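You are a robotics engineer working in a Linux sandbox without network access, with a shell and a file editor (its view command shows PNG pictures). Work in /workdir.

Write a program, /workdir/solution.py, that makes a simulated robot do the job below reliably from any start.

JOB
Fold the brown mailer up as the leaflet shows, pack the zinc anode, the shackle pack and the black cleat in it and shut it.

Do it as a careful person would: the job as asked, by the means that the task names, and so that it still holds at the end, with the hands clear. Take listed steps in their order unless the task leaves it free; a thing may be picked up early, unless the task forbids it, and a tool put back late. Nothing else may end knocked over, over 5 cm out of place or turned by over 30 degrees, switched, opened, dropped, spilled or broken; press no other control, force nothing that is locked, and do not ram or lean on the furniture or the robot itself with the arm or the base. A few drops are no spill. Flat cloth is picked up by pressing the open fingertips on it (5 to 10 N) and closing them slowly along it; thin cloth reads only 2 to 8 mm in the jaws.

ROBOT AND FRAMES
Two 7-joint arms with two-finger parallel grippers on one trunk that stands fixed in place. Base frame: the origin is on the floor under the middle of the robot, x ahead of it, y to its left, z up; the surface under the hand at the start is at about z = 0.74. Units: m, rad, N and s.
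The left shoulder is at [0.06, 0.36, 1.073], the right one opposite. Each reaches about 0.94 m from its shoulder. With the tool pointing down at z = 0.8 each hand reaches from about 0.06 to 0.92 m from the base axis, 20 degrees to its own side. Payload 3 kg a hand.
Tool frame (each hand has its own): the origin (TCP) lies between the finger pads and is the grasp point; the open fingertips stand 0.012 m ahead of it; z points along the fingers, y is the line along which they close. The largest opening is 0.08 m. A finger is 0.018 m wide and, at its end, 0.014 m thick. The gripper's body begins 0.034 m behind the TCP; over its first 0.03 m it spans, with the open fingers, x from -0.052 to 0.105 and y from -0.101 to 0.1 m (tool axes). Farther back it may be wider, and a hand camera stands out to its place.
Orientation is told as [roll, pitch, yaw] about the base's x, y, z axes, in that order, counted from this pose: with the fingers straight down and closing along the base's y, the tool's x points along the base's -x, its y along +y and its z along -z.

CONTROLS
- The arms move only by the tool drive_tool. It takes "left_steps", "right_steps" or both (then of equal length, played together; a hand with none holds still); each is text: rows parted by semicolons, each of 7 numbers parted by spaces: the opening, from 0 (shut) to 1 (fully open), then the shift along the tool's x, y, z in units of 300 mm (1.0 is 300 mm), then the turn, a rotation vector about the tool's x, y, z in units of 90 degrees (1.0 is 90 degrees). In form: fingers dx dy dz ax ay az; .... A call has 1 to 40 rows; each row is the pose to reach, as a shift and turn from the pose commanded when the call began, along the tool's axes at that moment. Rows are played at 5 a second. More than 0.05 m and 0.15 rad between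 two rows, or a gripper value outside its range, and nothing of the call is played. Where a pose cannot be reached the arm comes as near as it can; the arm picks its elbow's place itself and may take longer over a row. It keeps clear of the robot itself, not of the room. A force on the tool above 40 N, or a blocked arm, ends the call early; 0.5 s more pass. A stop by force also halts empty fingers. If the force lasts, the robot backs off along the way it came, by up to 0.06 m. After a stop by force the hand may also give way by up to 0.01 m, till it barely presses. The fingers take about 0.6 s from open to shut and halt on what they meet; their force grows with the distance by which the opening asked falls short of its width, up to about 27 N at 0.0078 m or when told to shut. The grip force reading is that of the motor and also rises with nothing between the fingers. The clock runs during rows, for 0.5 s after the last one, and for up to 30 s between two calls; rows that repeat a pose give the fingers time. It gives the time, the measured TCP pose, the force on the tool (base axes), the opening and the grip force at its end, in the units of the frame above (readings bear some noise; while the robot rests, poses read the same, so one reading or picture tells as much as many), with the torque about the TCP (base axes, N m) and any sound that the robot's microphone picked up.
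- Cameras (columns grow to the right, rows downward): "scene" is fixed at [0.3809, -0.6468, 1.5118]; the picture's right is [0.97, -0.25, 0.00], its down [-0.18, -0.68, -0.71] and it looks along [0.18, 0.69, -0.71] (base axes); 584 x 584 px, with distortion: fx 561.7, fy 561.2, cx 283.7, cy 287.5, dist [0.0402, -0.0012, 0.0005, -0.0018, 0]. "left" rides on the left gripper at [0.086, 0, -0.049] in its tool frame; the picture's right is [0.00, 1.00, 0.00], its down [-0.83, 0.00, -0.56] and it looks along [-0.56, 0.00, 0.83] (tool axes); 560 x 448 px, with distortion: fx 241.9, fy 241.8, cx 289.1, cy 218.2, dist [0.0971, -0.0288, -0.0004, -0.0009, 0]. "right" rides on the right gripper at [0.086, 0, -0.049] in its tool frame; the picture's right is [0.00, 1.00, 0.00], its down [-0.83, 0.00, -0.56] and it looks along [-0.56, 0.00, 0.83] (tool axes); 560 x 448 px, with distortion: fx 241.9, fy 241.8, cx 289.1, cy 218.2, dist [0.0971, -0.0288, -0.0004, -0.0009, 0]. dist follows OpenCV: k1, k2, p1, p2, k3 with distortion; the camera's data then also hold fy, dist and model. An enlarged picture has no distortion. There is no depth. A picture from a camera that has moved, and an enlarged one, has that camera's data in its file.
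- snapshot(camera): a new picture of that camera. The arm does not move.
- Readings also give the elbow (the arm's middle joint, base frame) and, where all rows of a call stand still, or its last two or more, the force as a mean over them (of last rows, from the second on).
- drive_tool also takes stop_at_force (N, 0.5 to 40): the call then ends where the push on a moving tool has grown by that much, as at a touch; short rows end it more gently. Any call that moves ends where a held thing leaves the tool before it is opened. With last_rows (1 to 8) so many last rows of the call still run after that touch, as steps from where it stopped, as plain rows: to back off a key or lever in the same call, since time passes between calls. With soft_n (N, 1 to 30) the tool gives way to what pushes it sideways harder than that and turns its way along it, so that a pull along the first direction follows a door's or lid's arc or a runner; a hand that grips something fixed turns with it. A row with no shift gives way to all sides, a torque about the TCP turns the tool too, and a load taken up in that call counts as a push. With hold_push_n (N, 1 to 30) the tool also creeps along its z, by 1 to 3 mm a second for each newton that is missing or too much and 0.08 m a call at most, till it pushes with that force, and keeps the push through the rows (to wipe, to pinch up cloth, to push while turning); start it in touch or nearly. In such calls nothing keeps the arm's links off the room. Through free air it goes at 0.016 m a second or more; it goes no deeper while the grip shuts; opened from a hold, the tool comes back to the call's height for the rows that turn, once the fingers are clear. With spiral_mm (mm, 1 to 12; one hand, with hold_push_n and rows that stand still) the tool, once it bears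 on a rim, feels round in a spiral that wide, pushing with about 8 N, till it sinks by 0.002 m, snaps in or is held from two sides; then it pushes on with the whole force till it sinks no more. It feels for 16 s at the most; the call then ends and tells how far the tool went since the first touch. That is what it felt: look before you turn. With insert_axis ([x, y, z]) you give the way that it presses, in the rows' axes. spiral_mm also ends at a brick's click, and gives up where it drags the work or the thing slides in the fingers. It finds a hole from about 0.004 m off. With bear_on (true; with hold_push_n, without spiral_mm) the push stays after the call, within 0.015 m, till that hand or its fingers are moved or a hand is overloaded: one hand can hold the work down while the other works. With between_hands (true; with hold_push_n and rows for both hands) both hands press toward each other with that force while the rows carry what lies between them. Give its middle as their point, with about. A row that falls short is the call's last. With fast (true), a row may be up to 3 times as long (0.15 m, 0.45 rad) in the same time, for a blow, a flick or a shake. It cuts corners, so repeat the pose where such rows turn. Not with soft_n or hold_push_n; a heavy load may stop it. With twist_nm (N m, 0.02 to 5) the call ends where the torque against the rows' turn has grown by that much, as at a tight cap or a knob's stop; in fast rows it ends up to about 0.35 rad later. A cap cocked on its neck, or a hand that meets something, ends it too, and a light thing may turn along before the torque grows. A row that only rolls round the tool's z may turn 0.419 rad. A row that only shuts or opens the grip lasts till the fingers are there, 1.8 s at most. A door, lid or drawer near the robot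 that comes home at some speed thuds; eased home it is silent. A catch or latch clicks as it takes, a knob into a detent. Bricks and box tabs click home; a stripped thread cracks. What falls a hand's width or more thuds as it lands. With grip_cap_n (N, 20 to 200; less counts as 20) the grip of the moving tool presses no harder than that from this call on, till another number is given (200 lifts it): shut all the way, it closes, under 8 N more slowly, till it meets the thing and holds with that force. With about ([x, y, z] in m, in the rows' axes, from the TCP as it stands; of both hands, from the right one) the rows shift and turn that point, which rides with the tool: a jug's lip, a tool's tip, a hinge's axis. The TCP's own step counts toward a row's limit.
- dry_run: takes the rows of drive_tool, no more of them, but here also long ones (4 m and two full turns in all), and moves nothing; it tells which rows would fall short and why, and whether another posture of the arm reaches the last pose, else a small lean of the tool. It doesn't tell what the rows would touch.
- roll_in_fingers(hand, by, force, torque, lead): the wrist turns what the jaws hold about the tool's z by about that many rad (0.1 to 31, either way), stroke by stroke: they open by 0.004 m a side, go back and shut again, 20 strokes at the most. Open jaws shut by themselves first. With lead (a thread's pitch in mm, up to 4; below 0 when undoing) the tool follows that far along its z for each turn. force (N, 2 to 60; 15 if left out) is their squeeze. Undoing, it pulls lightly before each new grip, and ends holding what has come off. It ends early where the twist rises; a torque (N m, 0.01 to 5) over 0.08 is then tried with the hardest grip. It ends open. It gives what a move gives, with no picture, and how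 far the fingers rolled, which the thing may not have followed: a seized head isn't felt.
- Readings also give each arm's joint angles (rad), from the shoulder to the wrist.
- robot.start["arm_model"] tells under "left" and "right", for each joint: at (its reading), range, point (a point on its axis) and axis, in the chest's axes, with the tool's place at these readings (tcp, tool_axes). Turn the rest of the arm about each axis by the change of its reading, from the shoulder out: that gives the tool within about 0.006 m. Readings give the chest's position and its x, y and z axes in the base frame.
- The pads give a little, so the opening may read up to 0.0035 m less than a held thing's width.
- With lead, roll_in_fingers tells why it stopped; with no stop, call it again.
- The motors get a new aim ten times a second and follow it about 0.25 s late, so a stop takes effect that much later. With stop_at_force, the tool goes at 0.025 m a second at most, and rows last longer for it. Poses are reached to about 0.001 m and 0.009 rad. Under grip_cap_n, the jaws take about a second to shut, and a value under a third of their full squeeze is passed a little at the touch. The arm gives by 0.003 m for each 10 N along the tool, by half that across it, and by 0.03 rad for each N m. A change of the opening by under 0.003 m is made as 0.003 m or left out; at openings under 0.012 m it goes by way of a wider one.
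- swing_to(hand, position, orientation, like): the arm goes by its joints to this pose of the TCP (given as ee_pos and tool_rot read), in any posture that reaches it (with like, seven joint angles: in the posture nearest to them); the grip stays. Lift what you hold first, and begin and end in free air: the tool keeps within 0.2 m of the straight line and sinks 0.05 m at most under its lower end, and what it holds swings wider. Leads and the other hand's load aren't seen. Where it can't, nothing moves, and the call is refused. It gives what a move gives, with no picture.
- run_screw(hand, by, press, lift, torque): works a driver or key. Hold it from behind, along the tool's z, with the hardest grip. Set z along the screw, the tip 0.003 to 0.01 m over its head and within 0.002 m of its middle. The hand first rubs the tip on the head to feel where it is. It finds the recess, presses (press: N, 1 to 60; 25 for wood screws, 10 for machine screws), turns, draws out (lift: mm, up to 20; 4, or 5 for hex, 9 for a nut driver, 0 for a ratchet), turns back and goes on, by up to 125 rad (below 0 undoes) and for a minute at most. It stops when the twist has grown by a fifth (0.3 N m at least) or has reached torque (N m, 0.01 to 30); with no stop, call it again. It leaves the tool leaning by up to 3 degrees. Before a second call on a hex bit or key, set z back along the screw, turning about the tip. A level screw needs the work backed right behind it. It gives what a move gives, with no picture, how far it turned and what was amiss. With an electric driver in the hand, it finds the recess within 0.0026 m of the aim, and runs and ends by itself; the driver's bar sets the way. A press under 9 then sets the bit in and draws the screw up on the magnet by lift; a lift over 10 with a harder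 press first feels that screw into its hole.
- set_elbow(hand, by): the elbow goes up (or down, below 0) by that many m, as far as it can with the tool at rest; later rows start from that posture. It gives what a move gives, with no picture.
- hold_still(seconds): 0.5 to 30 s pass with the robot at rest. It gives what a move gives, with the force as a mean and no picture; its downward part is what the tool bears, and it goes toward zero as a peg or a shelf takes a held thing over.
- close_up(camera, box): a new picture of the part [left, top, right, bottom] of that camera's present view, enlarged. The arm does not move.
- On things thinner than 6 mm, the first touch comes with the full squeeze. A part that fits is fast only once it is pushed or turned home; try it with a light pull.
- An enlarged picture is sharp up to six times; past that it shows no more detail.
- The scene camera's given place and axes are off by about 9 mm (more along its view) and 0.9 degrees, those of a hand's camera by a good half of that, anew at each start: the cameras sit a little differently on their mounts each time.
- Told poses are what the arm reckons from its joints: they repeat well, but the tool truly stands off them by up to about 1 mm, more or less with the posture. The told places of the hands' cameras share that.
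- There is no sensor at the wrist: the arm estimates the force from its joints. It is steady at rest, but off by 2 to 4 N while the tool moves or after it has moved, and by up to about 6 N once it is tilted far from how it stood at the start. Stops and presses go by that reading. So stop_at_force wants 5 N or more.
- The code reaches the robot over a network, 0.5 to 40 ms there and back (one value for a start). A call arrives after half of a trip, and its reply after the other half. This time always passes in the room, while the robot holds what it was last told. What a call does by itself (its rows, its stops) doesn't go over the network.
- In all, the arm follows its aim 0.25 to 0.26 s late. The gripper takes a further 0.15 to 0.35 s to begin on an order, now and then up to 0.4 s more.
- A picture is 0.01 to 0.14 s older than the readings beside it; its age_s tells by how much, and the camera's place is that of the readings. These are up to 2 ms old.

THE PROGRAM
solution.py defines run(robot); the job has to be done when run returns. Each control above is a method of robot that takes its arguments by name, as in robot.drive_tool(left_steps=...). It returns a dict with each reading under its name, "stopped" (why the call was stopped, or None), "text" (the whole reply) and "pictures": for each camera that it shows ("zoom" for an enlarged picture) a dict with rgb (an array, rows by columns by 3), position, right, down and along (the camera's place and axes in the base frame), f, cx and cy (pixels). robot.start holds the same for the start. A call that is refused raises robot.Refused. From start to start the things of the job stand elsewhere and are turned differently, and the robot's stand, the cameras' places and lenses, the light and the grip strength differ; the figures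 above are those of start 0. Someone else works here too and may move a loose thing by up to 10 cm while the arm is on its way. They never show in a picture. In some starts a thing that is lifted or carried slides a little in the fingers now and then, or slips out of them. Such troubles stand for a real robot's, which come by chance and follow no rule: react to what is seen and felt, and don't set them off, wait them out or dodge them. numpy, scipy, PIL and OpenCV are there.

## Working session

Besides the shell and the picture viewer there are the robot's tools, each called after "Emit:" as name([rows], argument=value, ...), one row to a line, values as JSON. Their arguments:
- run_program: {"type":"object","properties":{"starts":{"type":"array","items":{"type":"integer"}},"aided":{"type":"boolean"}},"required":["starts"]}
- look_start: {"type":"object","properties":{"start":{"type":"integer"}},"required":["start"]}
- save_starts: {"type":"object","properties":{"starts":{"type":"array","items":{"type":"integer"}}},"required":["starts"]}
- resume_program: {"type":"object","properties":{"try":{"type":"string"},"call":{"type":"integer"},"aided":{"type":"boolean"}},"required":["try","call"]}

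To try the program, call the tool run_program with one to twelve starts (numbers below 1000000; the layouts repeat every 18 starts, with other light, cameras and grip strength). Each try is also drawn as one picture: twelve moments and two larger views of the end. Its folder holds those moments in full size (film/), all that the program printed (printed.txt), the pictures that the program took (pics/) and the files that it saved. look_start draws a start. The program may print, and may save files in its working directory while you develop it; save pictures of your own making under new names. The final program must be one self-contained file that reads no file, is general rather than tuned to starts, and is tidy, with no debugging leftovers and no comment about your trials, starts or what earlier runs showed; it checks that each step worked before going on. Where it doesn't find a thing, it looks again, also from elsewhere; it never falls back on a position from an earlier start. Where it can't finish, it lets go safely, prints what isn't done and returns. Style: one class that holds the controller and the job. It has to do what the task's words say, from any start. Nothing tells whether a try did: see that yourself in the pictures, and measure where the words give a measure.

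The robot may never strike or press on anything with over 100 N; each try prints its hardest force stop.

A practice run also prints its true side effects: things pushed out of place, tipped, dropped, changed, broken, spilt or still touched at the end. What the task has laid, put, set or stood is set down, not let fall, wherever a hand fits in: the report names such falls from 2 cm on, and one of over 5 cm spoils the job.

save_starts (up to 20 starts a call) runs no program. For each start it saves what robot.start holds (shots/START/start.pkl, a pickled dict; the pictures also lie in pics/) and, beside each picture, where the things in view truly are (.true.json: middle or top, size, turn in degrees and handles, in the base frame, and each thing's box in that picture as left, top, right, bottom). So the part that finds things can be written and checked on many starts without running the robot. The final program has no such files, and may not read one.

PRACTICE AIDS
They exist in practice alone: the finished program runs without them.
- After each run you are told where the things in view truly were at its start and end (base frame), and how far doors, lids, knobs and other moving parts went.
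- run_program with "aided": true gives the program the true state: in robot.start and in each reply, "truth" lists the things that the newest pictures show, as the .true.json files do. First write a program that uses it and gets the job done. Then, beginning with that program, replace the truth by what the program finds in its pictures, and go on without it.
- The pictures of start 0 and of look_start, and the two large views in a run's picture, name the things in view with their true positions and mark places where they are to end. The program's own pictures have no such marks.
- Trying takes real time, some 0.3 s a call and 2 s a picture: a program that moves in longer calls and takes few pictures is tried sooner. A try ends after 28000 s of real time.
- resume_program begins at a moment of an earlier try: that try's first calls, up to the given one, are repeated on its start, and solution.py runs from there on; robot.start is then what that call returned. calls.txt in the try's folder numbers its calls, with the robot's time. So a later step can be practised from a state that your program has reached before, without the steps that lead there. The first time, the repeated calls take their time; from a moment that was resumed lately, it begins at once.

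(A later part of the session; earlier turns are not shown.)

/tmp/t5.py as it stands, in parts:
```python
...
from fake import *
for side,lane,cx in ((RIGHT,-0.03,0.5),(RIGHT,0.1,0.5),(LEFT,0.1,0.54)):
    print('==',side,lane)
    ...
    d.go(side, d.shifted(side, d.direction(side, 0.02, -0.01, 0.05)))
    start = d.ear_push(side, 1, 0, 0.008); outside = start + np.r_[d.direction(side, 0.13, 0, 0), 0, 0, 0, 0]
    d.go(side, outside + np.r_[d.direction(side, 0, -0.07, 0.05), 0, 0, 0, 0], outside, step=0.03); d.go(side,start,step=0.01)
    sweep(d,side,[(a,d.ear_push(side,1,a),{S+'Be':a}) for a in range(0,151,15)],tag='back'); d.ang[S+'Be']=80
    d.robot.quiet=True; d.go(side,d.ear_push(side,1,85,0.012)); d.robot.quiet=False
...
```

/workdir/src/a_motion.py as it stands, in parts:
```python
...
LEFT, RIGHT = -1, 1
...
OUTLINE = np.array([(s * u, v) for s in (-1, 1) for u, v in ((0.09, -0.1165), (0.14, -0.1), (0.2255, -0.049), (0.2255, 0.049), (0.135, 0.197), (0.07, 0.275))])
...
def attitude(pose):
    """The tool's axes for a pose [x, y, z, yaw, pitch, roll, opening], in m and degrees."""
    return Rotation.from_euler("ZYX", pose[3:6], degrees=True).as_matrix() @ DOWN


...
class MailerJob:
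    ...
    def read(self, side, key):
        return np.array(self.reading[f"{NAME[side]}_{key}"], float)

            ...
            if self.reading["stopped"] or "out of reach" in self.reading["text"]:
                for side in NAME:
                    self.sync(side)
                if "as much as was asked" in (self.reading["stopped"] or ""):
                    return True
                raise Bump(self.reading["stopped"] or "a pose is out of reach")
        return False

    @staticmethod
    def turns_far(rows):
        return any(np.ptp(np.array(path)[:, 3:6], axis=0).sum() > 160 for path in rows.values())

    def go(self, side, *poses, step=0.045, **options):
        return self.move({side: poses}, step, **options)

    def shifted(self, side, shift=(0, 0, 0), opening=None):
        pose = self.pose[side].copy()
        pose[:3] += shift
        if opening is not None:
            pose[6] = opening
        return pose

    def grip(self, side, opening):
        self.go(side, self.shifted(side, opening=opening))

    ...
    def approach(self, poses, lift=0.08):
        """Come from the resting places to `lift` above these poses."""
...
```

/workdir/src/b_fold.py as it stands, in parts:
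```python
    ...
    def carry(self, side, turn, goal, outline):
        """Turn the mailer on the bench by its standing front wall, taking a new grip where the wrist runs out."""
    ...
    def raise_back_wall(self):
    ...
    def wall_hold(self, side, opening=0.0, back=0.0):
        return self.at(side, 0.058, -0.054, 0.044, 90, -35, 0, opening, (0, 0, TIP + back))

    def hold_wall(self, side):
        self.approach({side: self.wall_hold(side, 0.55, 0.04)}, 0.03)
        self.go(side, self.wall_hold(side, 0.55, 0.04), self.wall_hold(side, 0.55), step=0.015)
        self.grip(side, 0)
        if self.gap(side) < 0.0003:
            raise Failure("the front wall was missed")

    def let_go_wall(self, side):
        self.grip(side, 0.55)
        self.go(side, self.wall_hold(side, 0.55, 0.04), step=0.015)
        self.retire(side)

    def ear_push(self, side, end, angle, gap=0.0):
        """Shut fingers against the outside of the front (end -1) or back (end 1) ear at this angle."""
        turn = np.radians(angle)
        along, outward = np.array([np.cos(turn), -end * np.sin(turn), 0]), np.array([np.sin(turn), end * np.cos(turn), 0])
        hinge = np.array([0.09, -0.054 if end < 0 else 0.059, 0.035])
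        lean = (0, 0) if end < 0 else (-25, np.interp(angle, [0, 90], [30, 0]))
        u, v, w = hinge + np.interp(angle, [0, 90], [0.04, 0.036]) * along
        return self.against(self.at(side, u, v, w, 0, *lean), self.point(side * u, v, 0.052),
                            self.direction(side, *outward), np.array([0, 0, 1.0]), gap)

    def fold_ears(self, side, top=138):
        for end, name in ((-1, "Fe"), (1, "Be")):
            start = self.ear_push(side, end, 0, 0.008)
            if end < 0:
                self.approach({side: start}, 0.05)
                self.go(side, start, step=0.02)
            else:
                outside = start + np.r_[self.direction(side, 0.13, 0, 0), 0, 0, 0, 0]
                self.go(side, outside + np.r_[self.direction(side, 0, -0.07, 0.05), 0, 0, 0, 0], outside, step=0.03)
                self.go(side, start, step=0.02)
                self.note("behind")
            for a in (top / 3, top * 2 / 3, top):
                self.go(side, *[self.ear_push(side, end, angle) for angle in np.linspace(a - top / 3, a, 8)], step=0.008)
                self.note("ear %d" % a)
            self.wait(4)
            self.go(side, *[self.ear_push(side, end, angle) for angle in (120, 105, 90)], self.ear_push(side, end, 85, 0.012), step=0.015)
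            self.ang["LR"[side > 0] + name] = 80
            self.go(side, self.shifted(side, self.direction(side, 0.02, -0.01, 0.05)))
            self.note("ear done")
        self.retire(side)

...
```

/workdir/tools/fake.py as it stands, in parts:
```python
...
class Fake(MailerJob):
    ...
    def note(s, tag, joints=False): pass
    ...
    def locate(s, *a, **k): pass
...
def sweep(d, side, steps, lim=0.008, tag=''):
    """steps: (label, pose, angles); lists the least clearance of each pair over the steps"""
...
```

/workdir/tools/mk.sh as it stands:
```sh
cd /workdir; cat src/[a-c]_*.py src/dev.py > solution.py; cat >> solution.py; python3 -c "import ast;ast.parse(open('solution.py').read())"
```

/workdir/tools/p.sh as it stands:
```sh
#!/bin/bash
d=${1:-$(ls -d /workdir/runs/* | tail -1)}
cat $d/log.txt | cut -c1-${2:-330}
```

```bash
cd /workdir && python3 - <<'E'
s=open('/workdir/src/b_fold.py').read()
s=s.replace("(-25, np.interp(angle, [0, 90], [30, 0]))","(np.interp(angle, [0, 45], [-32, -25]), np.interp(angle, [0, 90], [28, 0]))")
a=s.index("            start = self.ear_push(side, end, 0, 0.008)"); b=s.index("            for a in (top / 3")
s=s[:a]+'''            start = self.ear_push(side, end, 0, 0.007)
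            above = self.backed(start, 0.05)
            if end < 0:
                self.approach({side: above}, 0.01)
            self.go(side, above)
            self.go(side, start, step=0.012)
            self.note("behind")
'''+s[b:]
s=s.replace("0.058, -0.054, 0.044, 90, -35","0.058, -0.054, 0.045, 90, -40")
open('/workdir/src/b_fold.py','w').write(s)
s=open('/workdir/src/a_motion.py').read()
s=s.replace('''    def grip(self, side''','''    @staticmethod
    def backed(pose, distance):
        return pose - np.r_[attitude(pose)[:, 2] * distance, 0, 0, 0, 0]

    def grip(self, side''')
open('/workdir/src/a_motion.py','w').write(s)
s=open('/tmp/t5.py').read()
s=s.replace("((RIGHT,-0.03,0.5),(RIGHT,0.1,0.5),(LEFT,0.1,0.54))","((RIGHT,-0.02,0.54),(RIGHT,0.12,0.54),(LEFT,0.05,0.54))")
a=s.index("    start = d.ear_push(side, 1"); b=s.index("    sweep(d,side,[(a,d.ear_push(side,1,a)")
s=s[:a]+"    start=d.ear_push(side,1,0,0.007); d.go(side,d.backed(start,0.05)); d.go(side,start,step=0.005)\n"+s[b:]
open('/tmp/t5.py','w').write(s)
E
python3 /tmp/t5.py | sed -E 's/(tip|fing)-[A-Za-z]+ -?[0-9]+@[0-9.]+,? ?//g'
cat > /tmp/job.py <<'E'
def job(d):
    d.edge, d.lane = 0.41, 0.0
    d.locate()
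    d.raise_back_wall()
    d.locate()
    d.carry(RIGHT, -160, np.array([0.54, 0.0]), OUTLINE[[2, 3, 8, 9]])
    d.locate()
    d.hold_wall(LEFT); d.note('held')
    d.fold_ears(RIGHT, 150)
    d.let_go_wall(LEFT)
    d.locate()
    d.hold_wall(RIGHT); d.note('held')
    d.fold_ears(LEFT, 138)
    d.locate()
E
bash tools/mk.sh < /tmp/job.py
```

```text
== 1 -0.02
front ARMS body/block 17@150
#22  (10 rows): r.body-Rlidwg -1@9
back j6 136@0, body-Rlidwg 2@0, block-Rlidwg 2@45, ARMS body/block 17@150
flap body-Rlidwg 7@90
turn 
roll body-Row 3@180, body-Rwt 3@180, body-Riw 3@180
#64 grip (1 rows): r.body-Row 3@0, r.body-Rwt 3@0, r.body-Riw 3@0
== 1 0.12
front ARMS body/block 17@150
#22  (10 rows): r.body-Rlidwg -1@9
back j6 124@0, body-Rlidwg 2@0, block-Rlidwg 2@45, ARMS body/block 17@150
flap body-Rlidwg 7@90
turn 
roll body-Row 3@180, body-Rwt 3@180, body-Riw 3@180
#64 grip (1 rows): r.body-Row 3@0, r.body-Rwt 3@0, r.body-Riw 3@0
== -1 0.05
front ARMS body/block 17@150
#22  (10 rows): l.body-Llidwg -1@9
back body-Llidwg 2@0, block-Llidwg 2@45, ARMS body/block 17@150
flap body-Llidwg 7@90
turn 
roll body-Low 3@180, body-Lwt 3@180, body-Liw 3@180
#64 grip (1 rows): l.body-Low 3@0, l.body-Lwt 3@0, l.body-Liw 3@0
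```

Emit:
resume_program(try="034_start16", call=51, aided=true)

```text
start 16: the program ran to its end; ended at 305 s after 86 calls; force stops 0; side effects: parcel front is still touched; picture: runs/035_start16/film.png
truly, at the start (base frame, m): brown mailer middle [0.592, -0.08, 0.741], turned 120.0 degrees; zinc anode middle [0.696, 0.234, 0.748], turned -20.0 degrees; brown mailer inside top [0.589, -0.082, 0.743], turned 120.0 degrees; shackle pack middle [0.526, -0.354, 0.748], turned -173.0 degrees; black cleat middle [0.597, 0.279, 0.748], turned 119.0 degrees; brown mailer right front ear middle [0.608, 0.061, 0.741], turned to -0.0 degrees (shut 90.0, open 0.0); red pouring cup middle [0.755, 0.398, 0.77], turned -90.0 degrees; brown mailer right inner wall middle [0.496, 0.089, 0.741], turned to 0.0 degrees (shut 90.0, open 0.0); brown mailer right wall top middle [0.513, 0.059, 0.741], turned to 0.0 degrees (shut 90.0, open 0.0); brown mailer left outer wall middle [0.654, -0.188, 0.741], turned to -0.0 degrees (shut 90.0, open 0.0); brown mailer left wall top middle [0.671, -0.219, 0.741], turned to 0.0 degrees (shut 90.0, open 0.0); brown mailer left back ear middle [0.576, -0.22, 0.741], turned to 0.0 degrees (shut 90.0, open 0.0); wing nut middle [0.615, 0.43, 0.751], turned -90.0 degrees; brown mailer left inner wall middle [0.688, -0.248, 0.741], turned to 0.0 degrees (shut 90.0, open 0.0); wing nut middle [0.675, 0.43, 0.751], turned -75.0 degrees; brown mailer right outer wall middle [0.53, 0.029, 0.741], turned to -0.0 degrees (shut 90.0, open 0.0)
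truly, at the end (base frame, m): brown mailer middle [0.539, 0.001, 0.742], turned -89.0 degrees; zinc anode middle [0.696, 0.237, 0.748], turned -20.0 degrees; brown mailer inside top [0.543, 0.001, 0.743], turned -89.0 degrees; shackle pack middle [0.526, -0.354, 0.748], turned -173.0 degrees; black cleat middle [0.597, 0.279, 0.748], turned 119.0 degrees; brown mailer right front ear middle [0.51, -0.092, 0.772], turned to 84.9 degrees (shut 90.0, open 0.0); brown mailer front wall middle [0.485, 0.0, 0.773], turned to 90.1 degrees (shut 90.0, open 0.0); brown mailer right outer wall middle [0.541, -0.124, 0.742], turned to 0.2 degrees (shut 90.0, open 0.0); brown mailer right wall top middle [0.541, -0.159, 0.742], turned to -0.2 degrees (shut 90.0, open 0.0); brown mailer right back ear middle [0.611, -0.112, 0.767], turned to -1.2 degrees (shut 90.0, open 0.0); brown mailer back wall middle [0.61, 0.001, 0.768], turned to 57.7 degrees (shut 90.0, open 0.0); brown mailer right inner wall middle [0.542, -0.194, 0.742], turned to 0.2 degrees (shut 90.0, open 0.0); brown mailer left front ear middle [0.507, 0.096, 0.772], turned to 76.9 degrees (shut 90.0, open 0.0); brown mailer right lid wing middle [0.656, -0.103, 0.839], turned to 0.2 degrees (shut 90.0, open 0.0); brown mailer lid middle [0.655, 0.002, 0.839], turned to -0.3 degrees (shut 90.0, open 0.0); brown mailer left outer wall middle [0.538, 0.126, 0.742], turned to 0.0 degrees (shut 90.0, open 0.0)
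truly, parts that move: brown mailer right front ear turns from 90 (shut) to 0 (open) degrees: -0 at the start, -0 to 147.7 on the way, 84.9 at the end; brown mailer right inner wall turns from 90 (shut) to 0 (open) degrees: 0 at the start, 0 to 2.8 on the way, 0.2 at the end; brown mailer right wall top turns from 90 (shut) to 0 (open) degrees: 0 at the start, -0.3 to 2.8 on the way, -0.2 at the end; brown mailer left outer wall turns from 90 (shut) to 0 (open) degrees: -0 at the start, -0 to 0.4 on the way, 0 at the end; brown mailer left wall top turns from 90 (shut) to 0 (open) degrees: 0 at the start, 0 to 0.5 on the way, 0.1 at the end; brown mailer left back ear turns from 90 (shut) to 0 (open) degrees: 0 at the start, -6.8 to 0.4 on the way, -1.5 at the end; brown mailer left inner wall turns from 90 (shut) to 0 (open) degrees: 0 at the start, 0 to 0 on the way, 0 at the end; brown mailer right outer wall turns from 90 (shut) to 0 (open) degrees: -0 at the start, -0.1 to 2.4 on the way, 0.2 at the end
```

```bash
cd /workdir && bash tools/p.sh
```

```text
#1 located t123  |  | l(-1 0 2) r(-2 0 -0)
#8 under t136 Fw=75 | d(2 -5 1) 1 t0 | l(0 -0 14) r(-7 -1 -2)
#9 back 22 t139 Bw=12 Fw=75 lid=11 Riw=2 Row=2 Rwt=2 tuck=4 | d(3 -7 16) 1 t6 | l(1 -0 13) r(-4 1 -2)
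#10 back 52 t141 Bw=38 lid=12 Riw=3 Row=2 Rwt=3 tuck=4 | d(3 -7 20) 1 t8 | l(0 -1 14) r(-4 1 -3)
#11 back 82 t144 Bw=73 lid=10 Riw=2 Rwt=2 tuck=3 | d(2 -8 14) 1 t5 | l(1 -2 14) r(-4 -1 -1)
#12 back 112 t147 Bw=106 lid=7 tuck=2 | d(2 -8 0) 1 t0 | l(1 -1 14) r(-5 -1 0)
#13 back 142 t149 Bw=138 Fw=75 LBe=-2 lid=12 RBe=-2 | d(2 -8 0) 1 t0 | l(1 -2 14) r(-5 1 3)
#15 back done t158 Bw=77 Fw=75 | d(2 -8 1) 1 t0 | l(1 -1 14) r(-1 -2 1)
#19 located t165  | d(2 -7 1) 1 t0 | l(-1 -0 0) r(-1 1 -1)
#26 carried t184 Bw=68 Fw=76 | d(0 0 0) 0 t0 | l(0 1 0) r(-2 -1 -1)
#33 carried t198 Bw=68 Fw=76 | d(0 0 1) 1 t0 | l(-1 2 1) r(-0 -0 -2)
#35 located t201  | d(0 0 1) 1 t0 | l(-1 -0 1) r(-1 -1 -1)
#39 held t207 Bw=67 Fw=90 | d(-2 0 1) -1 t0 | l(-2 -1 0) r(-2 -0 -1)
#43 behind t214 Bw=68 Fw=90 | d(-2 0 0) -1 t0 | l(-0 0 2) r(-3 -1 1)
#44 ear 50 t216 Bw=68 Fw=90 RFe=47 | d(-3 2 0) 0 t0 | l(2 2 3) r(-3 -2 -0)
#45 ear 100 t219 Fw=90 RFe=103 | d(-3 1 0) 0 t0 | l(-1 3 4) r(-1 -2 2)
#46 ear 150 t221 Bw=69 Fw=90 RFe=148 | d(-2 0 1) -1 t0 | l(-1 2 3) r(0 -2 0)
#49 ear done t228 Fw=90 RFe=85 | d(-2 0 1) -1 t0 | l(-1 1 2) r(-2 1 -3)
#51 behind t232 Fw=90 RBe=-8 RFe=85 | d(-4 -2 0) -1 t0 | l(-4 4 5) r(3 -8 10)
#52 ear 50 t234 Fw=90 RFe=85 | d(-2 0 1) -1 t0 | l(-1 -0 3) r(-1 -0 -0)
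#53 ear 100 t236 Bw=60 Fw=90 RFe=85 | d(-2 0 1) -1 t0 | l(-1 1 2) r(-1 -2 -0)
#54 ear 150 t238 Bw=61 Fw=90 RFe=85 | d(-2 0 1) -1 t0 | l(-1 0 2) r(-2 -1 -1)
#57 ear done t245 Fw=90 RFe=85 | d(-2 0 1) -1 t0 | l(-0 1 2) r(-3 -1 -3)
#62 located t253 RFe=85 | d(-2 0 0) 0 t0 | l(-1 0 0) r(-1 -0 1)
#66 held t265 Bw=64 Fw=90 RFe=85 | d(2 -0 1) 0 t0 | l(-2 1 2) r(-3 -0 1)
#70 behind t272 Bw=65 Fw=90 RFe=85 | d(2 -0 1) 0 t0 | l(-1 0 1) r(-3 -0 4)
#71 ear 46 t274 Bw=65 Fw=90 LFe=42 RFe=85 | d(3 2 0) -1 t0 | l(-3 3 2) r(-2 -1 3)
#72 ear 92 t276 Fw=90 LFe=95 RFe=85 | d(3 1 1) -1 t0 | l(-1 2 1) r(-2 -1 4)
#73 ear 138 t278 Bw=65 Fw=90 LFe=135 RFe=85 | d(2 -0 1) 0 t0 | l(0 2 1) r(-3 -1 4)
#76 ear done t285 Fw=90 LFe=77 RFe=85 | d(2 -0 1) 0 t0 | l(-1 1 -0) r(-4 -1 4)
#78 behind t289 Fw=90 LBe=-7 LFe=77 RFe=85 | d(3 -2 0) 0 t0 | l(5 8 10) r(-4 -4 5)
#79 ear 46 t291 Fw=90 LBe=-2 LFe=77 RFe=85 | d(2 -1 1) 0 t0 | l(-2 0 1) r(-1 -0 3)
#80 ear 92 t294 Bw=57 Fw=90 LBe=-2 LFe=77 RFe=85 | d(1 -1 0) 0 t0 | l(-2 0 0) r(-2 0 3)
#81 ear 138 t296 Bw=57 Fw=90 LBe=-2 LFe=77 RFe=85 | d(1 -0 1) 0 t0 | l(0 1 1) r(-2 -0 5)
#84 ear done t303 Fw=90 LBe=-2 LFe=77 RFe=85 | d(1 -1 1) 0 t0 | l(-2 0 -0) r(-3 -1 4)
#86 located t305 Bw=58 Fw=90 LFe=77 RFe=85 | d(1 -1 1) 0 t0 | l(-1 0 1) r(-2 1 4)
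```

```bash
cd /workdir; ls; ls runs | tail -5; wc -l src/*.py tools/*; cat src/a_motion.py
```

```text
pics
runs
shots
solution.py
src
start0
tools
view
031_start16
032_start16
033_start16
034_start16
035_start16
  217 src/a_motion.py
  240 src/b_fold.py
   44 src/dev.py
  104 tools/base.py
   32 tools/des.py
  112 tools/fake.py
   19 tools/geo.py
   21 tools/handview.py
   49 tools/kin.py
    2 tools/last.sh
    1 tools/mk.sh
  112 tools/model.py
   23 tools/mont.py
    3 tools/p.sh
   13 tools/tile.py
   15 tools/tops.py
 1007 total
import itertools

import cv2
import numpy as np
from scipy.spatial.transform import Rotation

LEFT, RIGHT = -1, 1
NAME = {LEFT: "left", RIGHT: "right"}
DOWN = np.diag([-1.0, 1.0, -1.0])
TIP = 0.012
CARD = 0.0028
STAND = 0.17
FINGER = np.array([(x * (0.0075 if z == TIP else 0.009), y, z) for z in np.r_[TIP, np.arange(0.010, -0.034, -0.002)] for x in (-1, 1)
                   for y in (0, np.interp(z, [-0.021, -0.005, 0.010, TIP], [0.025, 0.0135, 0.0135, 0.012]))])
OUTLINE = np.array([(s * u, v) for s in (-1, 1) for u, v in ((0.09, -0.1165), (0.14, -0.1), (0.2255, -0.049), (0.2255, 0.049), (0.135, 0.197), (0.07, 0.275))])


class Failure(Exception):
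    """A step did not work."""


class Bump(Failure):
    """A move was stopped or fell short."""


def spin(degrees):
    return Rotation.from_euler("z", degrees, degrees=True).as_matrix()


def attitude(pose):
    """The tool's axes for a pose [x, y, z, yaw, pitch, roll, opening], in m and degrees."""
    return Rotation.from_euler("ZYX", pose[3:6], degrees=True).as_matrix() @ DOWN


def swung(pose, point, axis, degrees):
    """The pose after a turn about an axis through a point."""
    turn = Rotation.from_rotvec(np.multiply(axis, degrees), degrees=True).as_matrix()
    angles = Rotation.from_matrix(turn @ attitude(pose) @ DOWN).as_euler("ZYX", degrees=True)
    return np.r_[point + turn @ (pose[:3] - point), pose[3] + wrap(angles[0] - pose[3]), angles[1:], pose[6]]


def wrap(degrees):
    return (degrees + 180.0) % 360.0 - 180.0


class MailerJob:
    def __init__(self, robot):
        self.robot = robot
        self.reading = robot.start
        self.pose = {}
        for side in NAME:
            self.pose[side] = np.array([0, 0, 0, 0, 0, 0, min(1.0, self.gap(side) / 0.08)])
            self.sync(side)
        self.table = 0.74
        self.edge = None
        self.centre = None
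        self.yaw = None
        self.ang = {}

    # Motion

    def read(self, side, key):
        return np.array(self.reading[f"{NAME[side]}_{key}"], float)

    def gap(self, side):
        return float(self.read(side, "finger_gap"))

    def sync(self, side):
        """Take the measured pose as the commanded one."""
        pose = self.pose[side]
        angles = np.degrees(self.read(side, "tool_rot"))[::-1]
        angles[0] = pose[3] + wrap(angles[0] - pose[3])
        self.pose[side] = np.r_[self.read(side, "ee_pos"), angles, pose[6]]

    def call(self, control, **arguments):
        self.reading = getattr(self.robot, control)(**arguments)
        return self.reading

    def wait(self, seconds):
        self.call("hold_still", seconds=seconds)

    def rows(self, side, poses):
        start, axes = self.pose[side], attitude(self.pose[side])
        return ";".join(" ".join(f"{value:.6f}" for value in (
            pose[6], *(axes.T @ (pose[:3] - start[:3]) / 0.3),
            *(Rotation.from_matrix(axes.T @ attitude(pose)).as_rotvec() / (np.pi / 2)))) for pose in poses)

    def move(self, paths, step=0.045, **options):
        """Play a list of poses for each hand in paths; step is the longest row, in m."""
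        paths = {side: np.atleast_2d(path) for side, path in paths.items()}
        rows = {side: [self.pose[side]] for side in paths}
        for k in range(max(map(len, paths.values()))):
            legs = {side: path[min(k, len(path) - 1)] - rows[side][-1] for side, path in paths.items()}
            count = int(max(max(np.linalg.norm(leg[:3]) / step, np.abs(leg[3:6]).sum() / 8) for leg in legs.values()) + 0.999) or 1
            for side, leg in legs.items():
                first = rows[side][-1]
                rows[side] += [first + leg * (i + 1) / count for i in range(count)]
        total = len(next(iter(rows.values()))) - 1
        size = int(np.ceil(total / np.ceil(total / 20 if self.turns_far(rows) else total / 40)))
        for k in range(1, total + 1, size):
            part = {side: np.clip(rows[side][k:k + size], [-9] * 3 + [-999] * 3 + [0], [9] * 3 + [999] * 3 + [1]) for side in rows}
            self.call("drive_tool", **{f"{NAME[side]}_steps": self.rows(side, part[side]) for side in part}, **options)
            for side in part:
                self.pose[side] = part[side][-1]
            if self.reading["stopped"] or "out of reach" in self.reading["text"]:
                for side in NAME:
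                    self.sync(side)
                if "as much as was asked" in (self.reading["stopped"] or ""):
                    return True
                raise Bump(self.reading["stopped"] or "a pose is out of reach")
        return False

    @staticmethod
    def turns_far(rows):
        return any(np.ptp(np.array(path)[:, 3:6], axis=0).sum() > 160 for path in rows.values())

    def go(self, side, *poses, step=0.045, **options):
        return self.move({side: poses}, step, **options)

    def shifted(self, side, shift=(0, 0, 0), opening=None):
        pose = self.pose[side].copy()
        pose[:3] += shift
        if opening is not None:
            pose[6] = opening
        return pose

    @staticmethod
    def backed(pose, distance):
        return pose - np.r_[attitude(pose)[:, 2] * distance, 0, 0, 0, 0]

    def grip(self, side, opening):
        self.go(side, self.shifted(side, opening=opening))

    @staticmethod
    def aim(point, yaw, pitch=0.0, roll=0.0, opening=0.0, tool=(0, 0, TIP)):
        """The pose that puts the tool's point `tool` on `point`."""
        pose = np.r_[point, yaw, pitch, roll, opening]
        pose[:3] -= attitude(pose) @ tool
        return pose

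    def reaches(self, side, pose, limit):
        """Whether an upright hand gets to this pose and stays short of x = limit."""
        bearing = np.degrees(np.arctan2(pose[1] + side * 0.36, pose[0] - 0.06))
        farthest = (attitude(pose)[0, :2] @ [[0.112, 0, 0], [0, 0.103, -0.103]]).max() + pose[0]
        return (np.hypot(pose[0] - 0.06, pose[1] + side * 0.36) < 0.785 and farthest < limit
                and -105 < side * (pose[3] - bearing) < 190)

    def rest(self, side):
        return np.array([0.44, -side * 0.33, self.table + 0.3, side * 60, 0, 0, 0])

    def retire(self, *sides, lift=0.08):
        """Rise by lift and go aside."""
        paths = {}
        for side in sides:
            up = self.shifted(side, (0, 0, lift))
            home = self.rest(side)
            home[3] = side * np.clip(side * up[3], 0, 180)
            paths[side] = [up, self.aside(side, up), home]
        self.move(paths)

    def aside(self, side, pose):
        """The pose on the way between `pose` and the hand's resting place."""
        way = pose + [0, -side * 0.1, 0.07, 0, 0, 0, 0]
        way[0] = max(way[0], 0.42)
        way[4:6] *= 0.3
        return way

    def reset(self, side, yaw):
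        """At the resting place, turn the hand toward this yaw and bring the elbow back up."""
        pose = self.rest(side)
        pose[3], pose[6] = side * np.clip(side * yaw, -100, 195), self.pose[side][6]
        self.call("swing_to", hand=NAME[side], position=pose[:3].tolist(), orientation=[0, 0, np.radians(wrap(pose[3]))],
                  like=[0.08, -0.48, 0, 2.64, 0, 0.98, 0.08 - np.radians(side * pose[3])])
        self.pose[side] = pose

    def approach(self, poses, lift=0.08):
        """Come from the resting places to `lift` above these poses."""
        paths = {}
        for side, pose in poses.items():
            self.reset(side, pose[3])
            above = pose + [0, 0, lift, 0, 0, 0, 0]
            paths[side] = [self.aside(side, above), above]
        self.move(paths)

    def press(self, side, pose, depth=0.005):
        """Hold the card down with the fingertips, which `pose` puts just on it."""
        for attempt in range(4):
            try:
                self.go(side, pose + [0, 0, 0.003, 0, 0, 0, 0], step=0.015)
                self.go(side, pose - [0, 0, 0.001, 0, 0, 0, 0], pose - [0, 0, depth, 0, 0, 0, 0], step=0.0015)
                return
            except Bump:
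                self.go(side, self.shifted(side, (0, 0, 0.01)))
                self.sync(side)
        raise Failure("the card could not be held down")

    # The mailer's frame: u to its right, v from its front wall to its lid, w up from the bench

    def point(self, u, v, w):
        return np.r_[self.centre, self.table] + spin(self.yaw) @ [u, v, w]

    def at(self, side, u, v, w, yaw, pitch=0.0, roll=0.0, opening=0.0, tool=(0, 0, TIP)):
        """A pose at the mailer, whose front faces the robot; given for the right hand, mirrored for the left."""
        return self.aim(self.point(side * u, v, w), side * yaw + wrap(self.yaw + 90), pitch, side * roll, opening,
                        np.array(tool) * [1, side, 1])

    def direction(self, side, u, v, w):
        return spin(self.yaw) @ [side * u, v, w]

    @staticmethod
    def against(pose, point, normal, upward, gap=0.0, fingers=(-1, 1)):
        """Shift a pose along a panel's normal till the fingers touch the panel, whose edge runs through point."""
        corners = np.concatenate([(FINGER + [0, pose[6] * 0.04, 0]) * [1, sign, 1] for sign in fingers])
        corners = corners @ attitude(pose).T + pose[:3] - point
        height = corners @ upward
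        depth = (corners @ normal)[height <= max(0.0, height.min())].min()
        return pose + np.r_[normal * (CARD / 2 + gap - depth), 0, 0, 0, 0]
```

```bash
cd /workdir; cat src/b_fold.py; cat src/dev.py; cat tools/mk.sh; cat tools/p.sh
```

```text
    # Sliding and turning the mailer

    def place_for(self, yaw, y, outline):
        """Where the base's middle belongs at this heading: near the robot, far from the leaflet."""
        nearest = (outline @ spin(yaw)[0, :2]).min()
        return np.array([max(STAND + 0.04, self.edge - 0.07) - nearest, y])

    def hooks(self, centre, yaw, corner, flips, play, height):
        """Each hand with one fingertip on a side flap and the other just lower, in the corner between flap and ear."""
        poses = {}
        for side in NAME:
            su, sv = -side * np.array(corner)
            hook = sv * (-1) ** flips[side]
            point = np.r_[centre, self.table + CARD + height] + spin(yaw) @ [su * (0.149 + play), sv * (0.025 + play), 0]
            poses[side] = self.aim(point, yaw + 180 * flips[side], 0, -hook * 2.1, 0.03 / 0.08, (0, -hook * 0.015, TIP))
        return poses

    def plan_stroke(self, goal, turn):
        """The longest part of a turn that the hands can make from two opposite corners."""
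        way = [(self.centre, self.yaw)]
        for angle in np.linspace(0, turn, int(abs(turn) / 5) + 2):
            yaw = self.yaw + angle
            share = np.clip(abs(turn - angle) / 40, 0, 1)
            way.append((share * self.place_for(yaw, goal[1] - spin(yaw)[1, 1] * 0.055, OUTLINE) + (1 - share) * goal, yaw))
        options = []
        for corner in ((1, 1), (1, -1), (-1, 1), (-1, -1)):
            for left, right in itertools.product(range(-3, 3), range(-2, 4)):
                flips, count, room = {LEFT: left, RIGHT: right}, 0, 1.0
                for place in way:
                    poses = self.hooks(*place, corner, flips, 0, 0)
                    spread = poses[LEFT][1] - poses[RIGHT][1]
                    limit = max(self.edge + 0.41, place[0][0] + (OUTLINE @ spin(place[1])[0, :2]).max() + 0.015)
                    if spread < -0.02 or not all(self.reaches(side, poses[side], limit) for side in NAME):
                        break
                    count, room = count + 1, min(room, spread)
                options.append((count + room, corner, flips, way[:count]))
        corner, flips, way = max(options, key=lambda option: option[0])[1:]
        if len(way) < 2:
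            raise Failure("the blank is out of reach")
        return corner, flips, way

    def square_up(self):
        """Slide the flat blank until its front wall faces the robot and overhangs the bench."""
        goal = np.array([self.edge + 0.082, self.lane])
        for attempt in range(8):
            turn = wrap(-90 - self.yaw)
            if abs(turn) < 4 and abs(self.centre[0] - goal[0]) < 0.006 and abs(self.centre[1] - goal[1]) < 0.03:
                return
            corner, flips, way = self.plan_stroke(goal, turn)
            self.approach(self.hooks(*way[0], corner, flips, 0.005, 0.01), 0)
            tips = [self.hooks(*way[0], corner, flips, 0.005, height) for height in (0.002, -0.002)]
            try:
                self.move({side: [tip[side] for tip in tips] for side in NAME}, step=0.002)
                tips = [self.hooks(*place, corner, flips, 0.001, -0.002) for place in way]
                self.move({side: [tip[side] for tip in tips] for side in NAME}, step=0.014)
                self.centre, self.yaw = way[-1]
            except Bump:
                pass
            self.move({side: self.shifted(side, (0, 0, 0.012)) for side in NAME}, step=0.004)
            self.retire(LEFT, RIGHT)
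            self.locate()
        raise Failure("the blank could not be brought to the bench's edge")

    def wall_grip(self, side, yaw, opening):
        return self.aim(self.point(0, -0.054, 0.038), yaw, opening=opening)

    def carry(self, side, turn, goal, outline):
        """Turn the mailer on the bench by its standing front wall, taking a new grip where the wrist runs out."""
        strokes = int(np.ceil(abs(turn) / 165)) or 1
        heading = self.yaw + turn
        while True:
            turn = heading - self.yaw
            options = [self.yaw + 180 * k for k in range(-3, 4)]
            options = [(np.clip(side * (yaw + turn), -62, 228) * side - yaw, yaw) for yaw in options if -66 <= side * yaw <= 232]
            part, yaw = max(options, key=lambda option: abs(option[0]))
            self.approach({side: self.wall_grip(side, yaw, 0.6)})
            self.go(side, self.wall_grip(side, yaw, 0.6), step=0.02)
            self.grip(side, 0)
            if self.gap(side) < 0.0003:
                raise Failure("the front wall was missed")
            path, first = [], self.yaw
            for angle in np.linspace(0, part, int(abs(part) / 6) + 2)[1:]:
                self.yaw = first + angle
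                share = np.clip(abs(heading - self.yaw) / 40, 0, 1)
                self.centre = share * self.place_for(self.yaw, goal[1] - spin(self.yaw)[1, 1] * 0.04, outline) + (1 - share) * goal
                path.append(self.wall_grip(side, yaw + angle, 0))
            self.go(side, *path, step=0.016)
            self.grip(side, 0.6)
            self.go(side, self.shifted(side, (0, 0, 0.07)))
            self.note("carried")
            if abs(heading - self.yaw) < 0.5:
                break
        self.yaw = wrap(self.yaw)
        self.retire(side)

    # Walls

    def raise_front_wall(self):
        def push(angle, radius=0.052):
            turn = np.radians(angle)
            return self.at(RIGHT, 0.05, -0.054 - radius * np.cos(turn) - 0.0015 * np.sin(turn),
                           CARD / 2 + radius * np.sin(turn) - 0.0015 * np.cos(turn),
                           np.interp(angle, [0, 120], [180, 170]), np.interp(angle, [0, 60], [33, 48]), tool=(0.008, 0, TIP))

        self.approach({RIGHT: push(-15, 0.075)}, 0.06)
        self.go(RIGHT, push(-15, 0.075), push(-22, 0.058), step=0.012)
        hold = self.at(LEFT, 0.035, 0.02, CARD, 0, 41, 0, 0.9, tool=(-0.007, 0, TIP))
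        self.approach({LEFT: hold}, 0.02)
        self.press(LEFT, hold)
        self.note("under")
        for a in (20, 60, 100, 140):
            self.go(RIGHT, *[push(angle) for angle in np.linspace(a - 40, a, 9)], step=0.008)
            self.note("front %d" % a)
            self.ang["Fw"] = a
        self.wait(4)
        self.ang["Fw"] = 80
        self.go(RIGHT, *[push(angle) for angle in range(125, 60, -10)], push(65, 0.07), step=0.02)
        self.note("front done")
        self.go(LEFT, self.shifted(LEFT, (0, 0, 0.015)), step=0.005)
        self.retire(LEFT)
        self.retire(RIGHT, lift=0.03)

    def raise_back_wall(self):
        hold = self.aim(self.point(0.19, 0, CARD), self.yaw - 180, -20, 0, 0.8, (0.007, 0, TIP))
        self.approach({LEFT: hold}, 0.02)
        self.press(LEFT, hold)

        def push(angle, radius):
            turn = np.radians(angle)
            point = self.point(-0.04, 0.054 + radius * np.cos(turn) + 0.0015 * np.sin(turn),
                               CARD / 2 + radius * np.sin(turn) - 0.0015 * np.cos(turn))
            return self.aim(point, self.yaw + 115, np.interp(angle, [0, 90], [33, 50]), tool=(0.008, 0, TIP))

        self.approach({RIGHT: push(-1, 0.236)}, 0.03)
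        self.go(RIGHT, push(-7, 0.236), push(-9, 0.208), step=0.012)
        self.note("under")
        reach = lambda angle: np.interp(angle, [100, 135], [0.208, 0.12])
        for a in (22, 52, 82, 112, 142):
            self.go(RIGHT, *[push(angle, reach(angle)) for angle in np.linspace(a - 30, a, 9)], step=0.015)
            self.note("back %d" % a)
            self.ang["Bw"] = a
        self.wait(4)
        self.ang["Bw"] = 80
        self.go(RIGHT, *[push(angle, reach(angle)) for angle in range(125, 50, -10)], push(50, 0.25), step=0.03)
        self.note("back done")
        self.retire(RIGHT)
        self.go(LEFT, self.shifted(LEFT, (0, 0, 0.015)), step=0.005)
        self.retire(LEFT)

    # Ears and sides: one hand holds the front wall while the other works

    def wall_hold(self, side, opening=0.0, back=0.0):
        return self.at(side, 0.058, -0.054, 0.045, 90, -40, 0, opening, (0, 0, TIP + back))

    def hold_wall(self, side):
        self.approach({side: self.wall_hold(side, 0.55, 0.04)}, 0.03)
        self.go(side, self.wall_hold(side, 0.55, 0.04), self.wall_hold(side, 0.55), step=0.015)
        self.grip(side, 0)
        if self.gap(side) < 0.0003:
            raise Failure("the front wall was missed")

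    def let_go_wall(self, side):
        self.grip(side, 0.55)
        self.go(side, self.wall_hold(side, 0.55, 0.04), step=0.015)
        self.retire(side)

    def ear_push(self, side, end, angle, gap=0.0):
        """Shut fingers against the outside of the front (end -1) or back (end 1) ear at this angle."""
        turn = np.radians(angle)
        along, outward = np.array([np.cos(turn), -end * np.sin(turn), 0]), np.array([np.sin(turn), end * np.cos(turn), 0])
        hinge = np.array([0.09, -0.054 if end < 0 else 0.059, 0.035])
        lean = (0, 0) if end < 0 else (np.interp(angle, [0, 45], [-32, -25]), np.interp(angle, [0, 90], [28, 0]))
        u, v, w = hinge + np.interp(angle, [0, 90], [0.04, 0.036]) * along
        return self.against(self.at(side, u, v, w, 0, *lean), self.point(side * u, v, 0.052),
                            self.direction(side, *outward), np.array([0, 0, 1.0]), gap)

    def fold_ears(self, side, top=138):
        for end, name in ((-1, "Fe"), (1, "Be")):
            start = self.ear_push(side, end, 0, 0.007)
            above = self.backed(start, 0.05)
            if end < 0:
                self.approach({side: above}, 0.01)
            self.go(side, above)
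            self.go(side, start, step=0.012)
            self.note("behind")
            for a in (top / 3, top * 2 / 3, top):
                self.go(side, *[self.ear_push(side, end, angle) for angle in np.linspace(a - top / 3, a, 8)], step=0.008)
                self.note("ear %d" % a)
            self.wait(4)
            self.go(side, *[self.ear_push(side, end, angle) for angle in (120, 105, 90)], self.ear_push(side, end, 85, 0.012), step=0.015)
            self.ang["LR"[side > 0] + name] = 80
            self.go(side, self.shifted(side, self.direction(side, 0.02, -0.01, 0.05)))
            self.note("ear done")
        self.retire(side)

    def flap_push(self, side, angle, radius, yaw=90, pitch=-25):
        turn = np.radians(angle)
        u, w = 0.0935 + radius * np.cos(turn), CARD / 2 + radius * np.sin(turn)
        pose = self.at(side, u, np.interp(yaw, [0, 90], [0, -0.033]), w, yaw, pitch, tool=(-0.0075 * yaw / 90, 0, TIP))
        if angle < 70:
            return pose
        along = self.direction(side, np.cos(turn), 0, np.sin(turn))
        return self.against(pose, self.point(side * 0.0935, 0, 0) + 0.131 * along, self.direction(side, np.sin(turn), 0, -np.cos(turn)), along)

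    def roll_push(self, side, angle, outer):
        """One finger against the inner wall, folded over by this angle; the other one at u = outer."""
        turn = np.radians(angle)
        along, normal = np.array([-np.sin(turn), 0, np.cos(turn)]), np.array([np.cos(turn), 0, np.sin(turn)])
        hinge = np.array([0.0935 - 0.007 * np.sin(turn / 2), 0, 0.0639 + 0.007 * np.cos(turn / 2)])
        u, _, w = hinge + 0.042 * along + CARD / 2 * normal
        pad = u + np.interp(angle, [75, 105], [0.0125, 0])
        opening = max(outer - pad, 0)
        return self.at(side, pad + opening / 2, 0, w, 0, 0, 0, opening / 0.08)

    def fold_side(self, side):
        other = -side
        hold, crease = self.pose[other], self.point(0, 0.054, 0)
        self.go(other, *[swung(hold, crease, self.direction(1, -1, 0, 0), angle) for angle in (6, 12, 18, 24)], step=0.01)
        self.note("tilted")
        self.approach({side: self.flap_push(side, 2, 0.155)}, 0.05)
        self.go(side, self.flap_push(side, 3, 0.155), self.flap_push(side, 3.5, 0.12), step=0.012)
        self.note("under")
        self.go(side, *[self.flap_push(side, angle, 0.12) for angle in range(8, 41, 4)], step=0.01)
        self.note("flap 40")
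        self.go(other, *[swung(hold, crease, self.direction(1, -1, 0, 0), angle) for angle in (18, 12, 6, 0)], step=0.01)
        self.note("level")
        self.go(side, *[self.flap_push(side, angle, np.interp(angle, [45, 90], [0.12, 0.106])) for angle in range(45, 91, 5)], step=0.012)
        self.note("flap 90")
        self.go(side, *[self.flap_push(side, 90, 0.106, 90 * share, -25 * share ** 2) for share in np.linspace(1, 0, 13)])
        self.note("turned")
        for a in range(30, 181, 30):
            self.go(side, *[self.roll_push(side, angle, np.interp(angle, [105, 130], [0.108, 0.097])) for angle in np.linspace(a - 30, a, 9)[a > 30:] if angle < 172], step=0.006)
            self.note("roll %d" % a)
        self.go(side, self.at(side, 0.09, 0, 0.0225, 0))
        self.wait(1)
        self.note("pinched %.4f" % self.gap(side))
        self.grip(side, 0.4)
        self.note("opened")
        self.retire(side)


SHORT = {'right':'R','left':'L','front':'F','back':'B','wall':'w','ear':'e','outer':'o','inner':'i','top':'t','lid':'lid','wing':'wg','tuck':'tuck','flap':''}
np.set_printoptions(precision=3, suppress=True, linewidth=200)
class Dev(MailerJob):
    def __init__(s, robot):
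        s.lines = []; s.n = 0; s.th = {}; s.now = {}
        MailerJob.__init__(s, robot)
        s.keep(robot.start)
    def keep(s, r):
        s.now = {t['name']: t for t in r.get('truth', []) or []}
        s.th.update(s.now)
    def call(s, control, **kw):
        s.n += 1
        r = MailerJob.call(s, control, **kw); s.keep(r)
        snd = [l for l in r['text'].split('\n') if 'sound' in l.lower() or 'click' in l or 'thud' in l or 'heard' in l]
        if r.get('stopped') or 'out of reach' in r['text'] or snd:
            s.log('#%d !!' % s.n, (r.get('stopped') or '')[:150], [l[:250] for l in r['text'].split('\n') if 'out of reach' in l] or '', snd or '')
        return r
    def snap(s, *cams):
        for c in cams: s.n += 1; s.keep(s.robot.snapshot(camera=c))
    def log(s, *a): s.lines.append(' '.join(str(x) for x in a))
    def note(s, tag, joints=False):
        a = ' '.join(''.join(SHORT[w] for w in n.split()[2:]) + '=%.0f' % t['now'] for n, t in sorted(s.now.items()) if 'now' in t and 'mailer' in n and abs(t['now']) > 1.4)
        b = s.now.get('brown mailer')
        if b is None or s.centre is None: b = ''
        else: b = 'd(%.0f %.0f %.0f) %.0f t%s' % (*((np.array(b['centre']) - np.r_[s.centre, 0.741]) * 1e3 @ spin(s.yaw)), wrap(b['yaw'] - s.yaw), b['tilt'])
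        f = ' '.join('%s(%.0f %.0f %.0f)' % (NAME[h][0], *s.read(h, 'force')) for h in NAME)
        s.log('#%d %s t%.0f %s | %s | %s' % (s.n, tag, s.reading['time_s'], a, b, f), *([s.read(h, 'joint angles').round(1) for h in NAME] if joints else []))
    def locate(s):
        s.snap('scene')
        s.note('located')
        t = s.th['brown mailer']
        s.centre, s.yaw = np.array(t['centre'][:2]), t['yaw']
        e = [n for n in s.now if 'inner wall' in n and abs(s.now[n]['now']) < 2]
        if len(e) == 2 and all(abs(s.now[n]['centre'][2] - 0.741) < 0.003 for n in e):
            d = np.array(s.now['brown mailer right inner wall']['centre']) - s.now['brown mailer left inner wall']['centre']
            s.yaw = np.degrees(np.arctan2(d[1], d[0]))
def run(robot):
    d = Dev(robot)
    try: job(d)
    except Failure as e:
        d.log('FAILED', e); d.snap('scene', 'left', 'right'); d.note('end', True)
    finally: open('log.txt', 'w').write('\n'.join(d.lines) + '\n')
cd /workdir; cat src/[a-c]_*.py src/dev.py > solution.py; cat >> solution.py; python3 -c "import ast;ast.parse(open('solution.py').read())"
#!/bin/bash
d=${1:-$(ls -d /workdir/runs/* | tail -1)}
cat $d/log.txt | cut -c1-${2:-330}
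```

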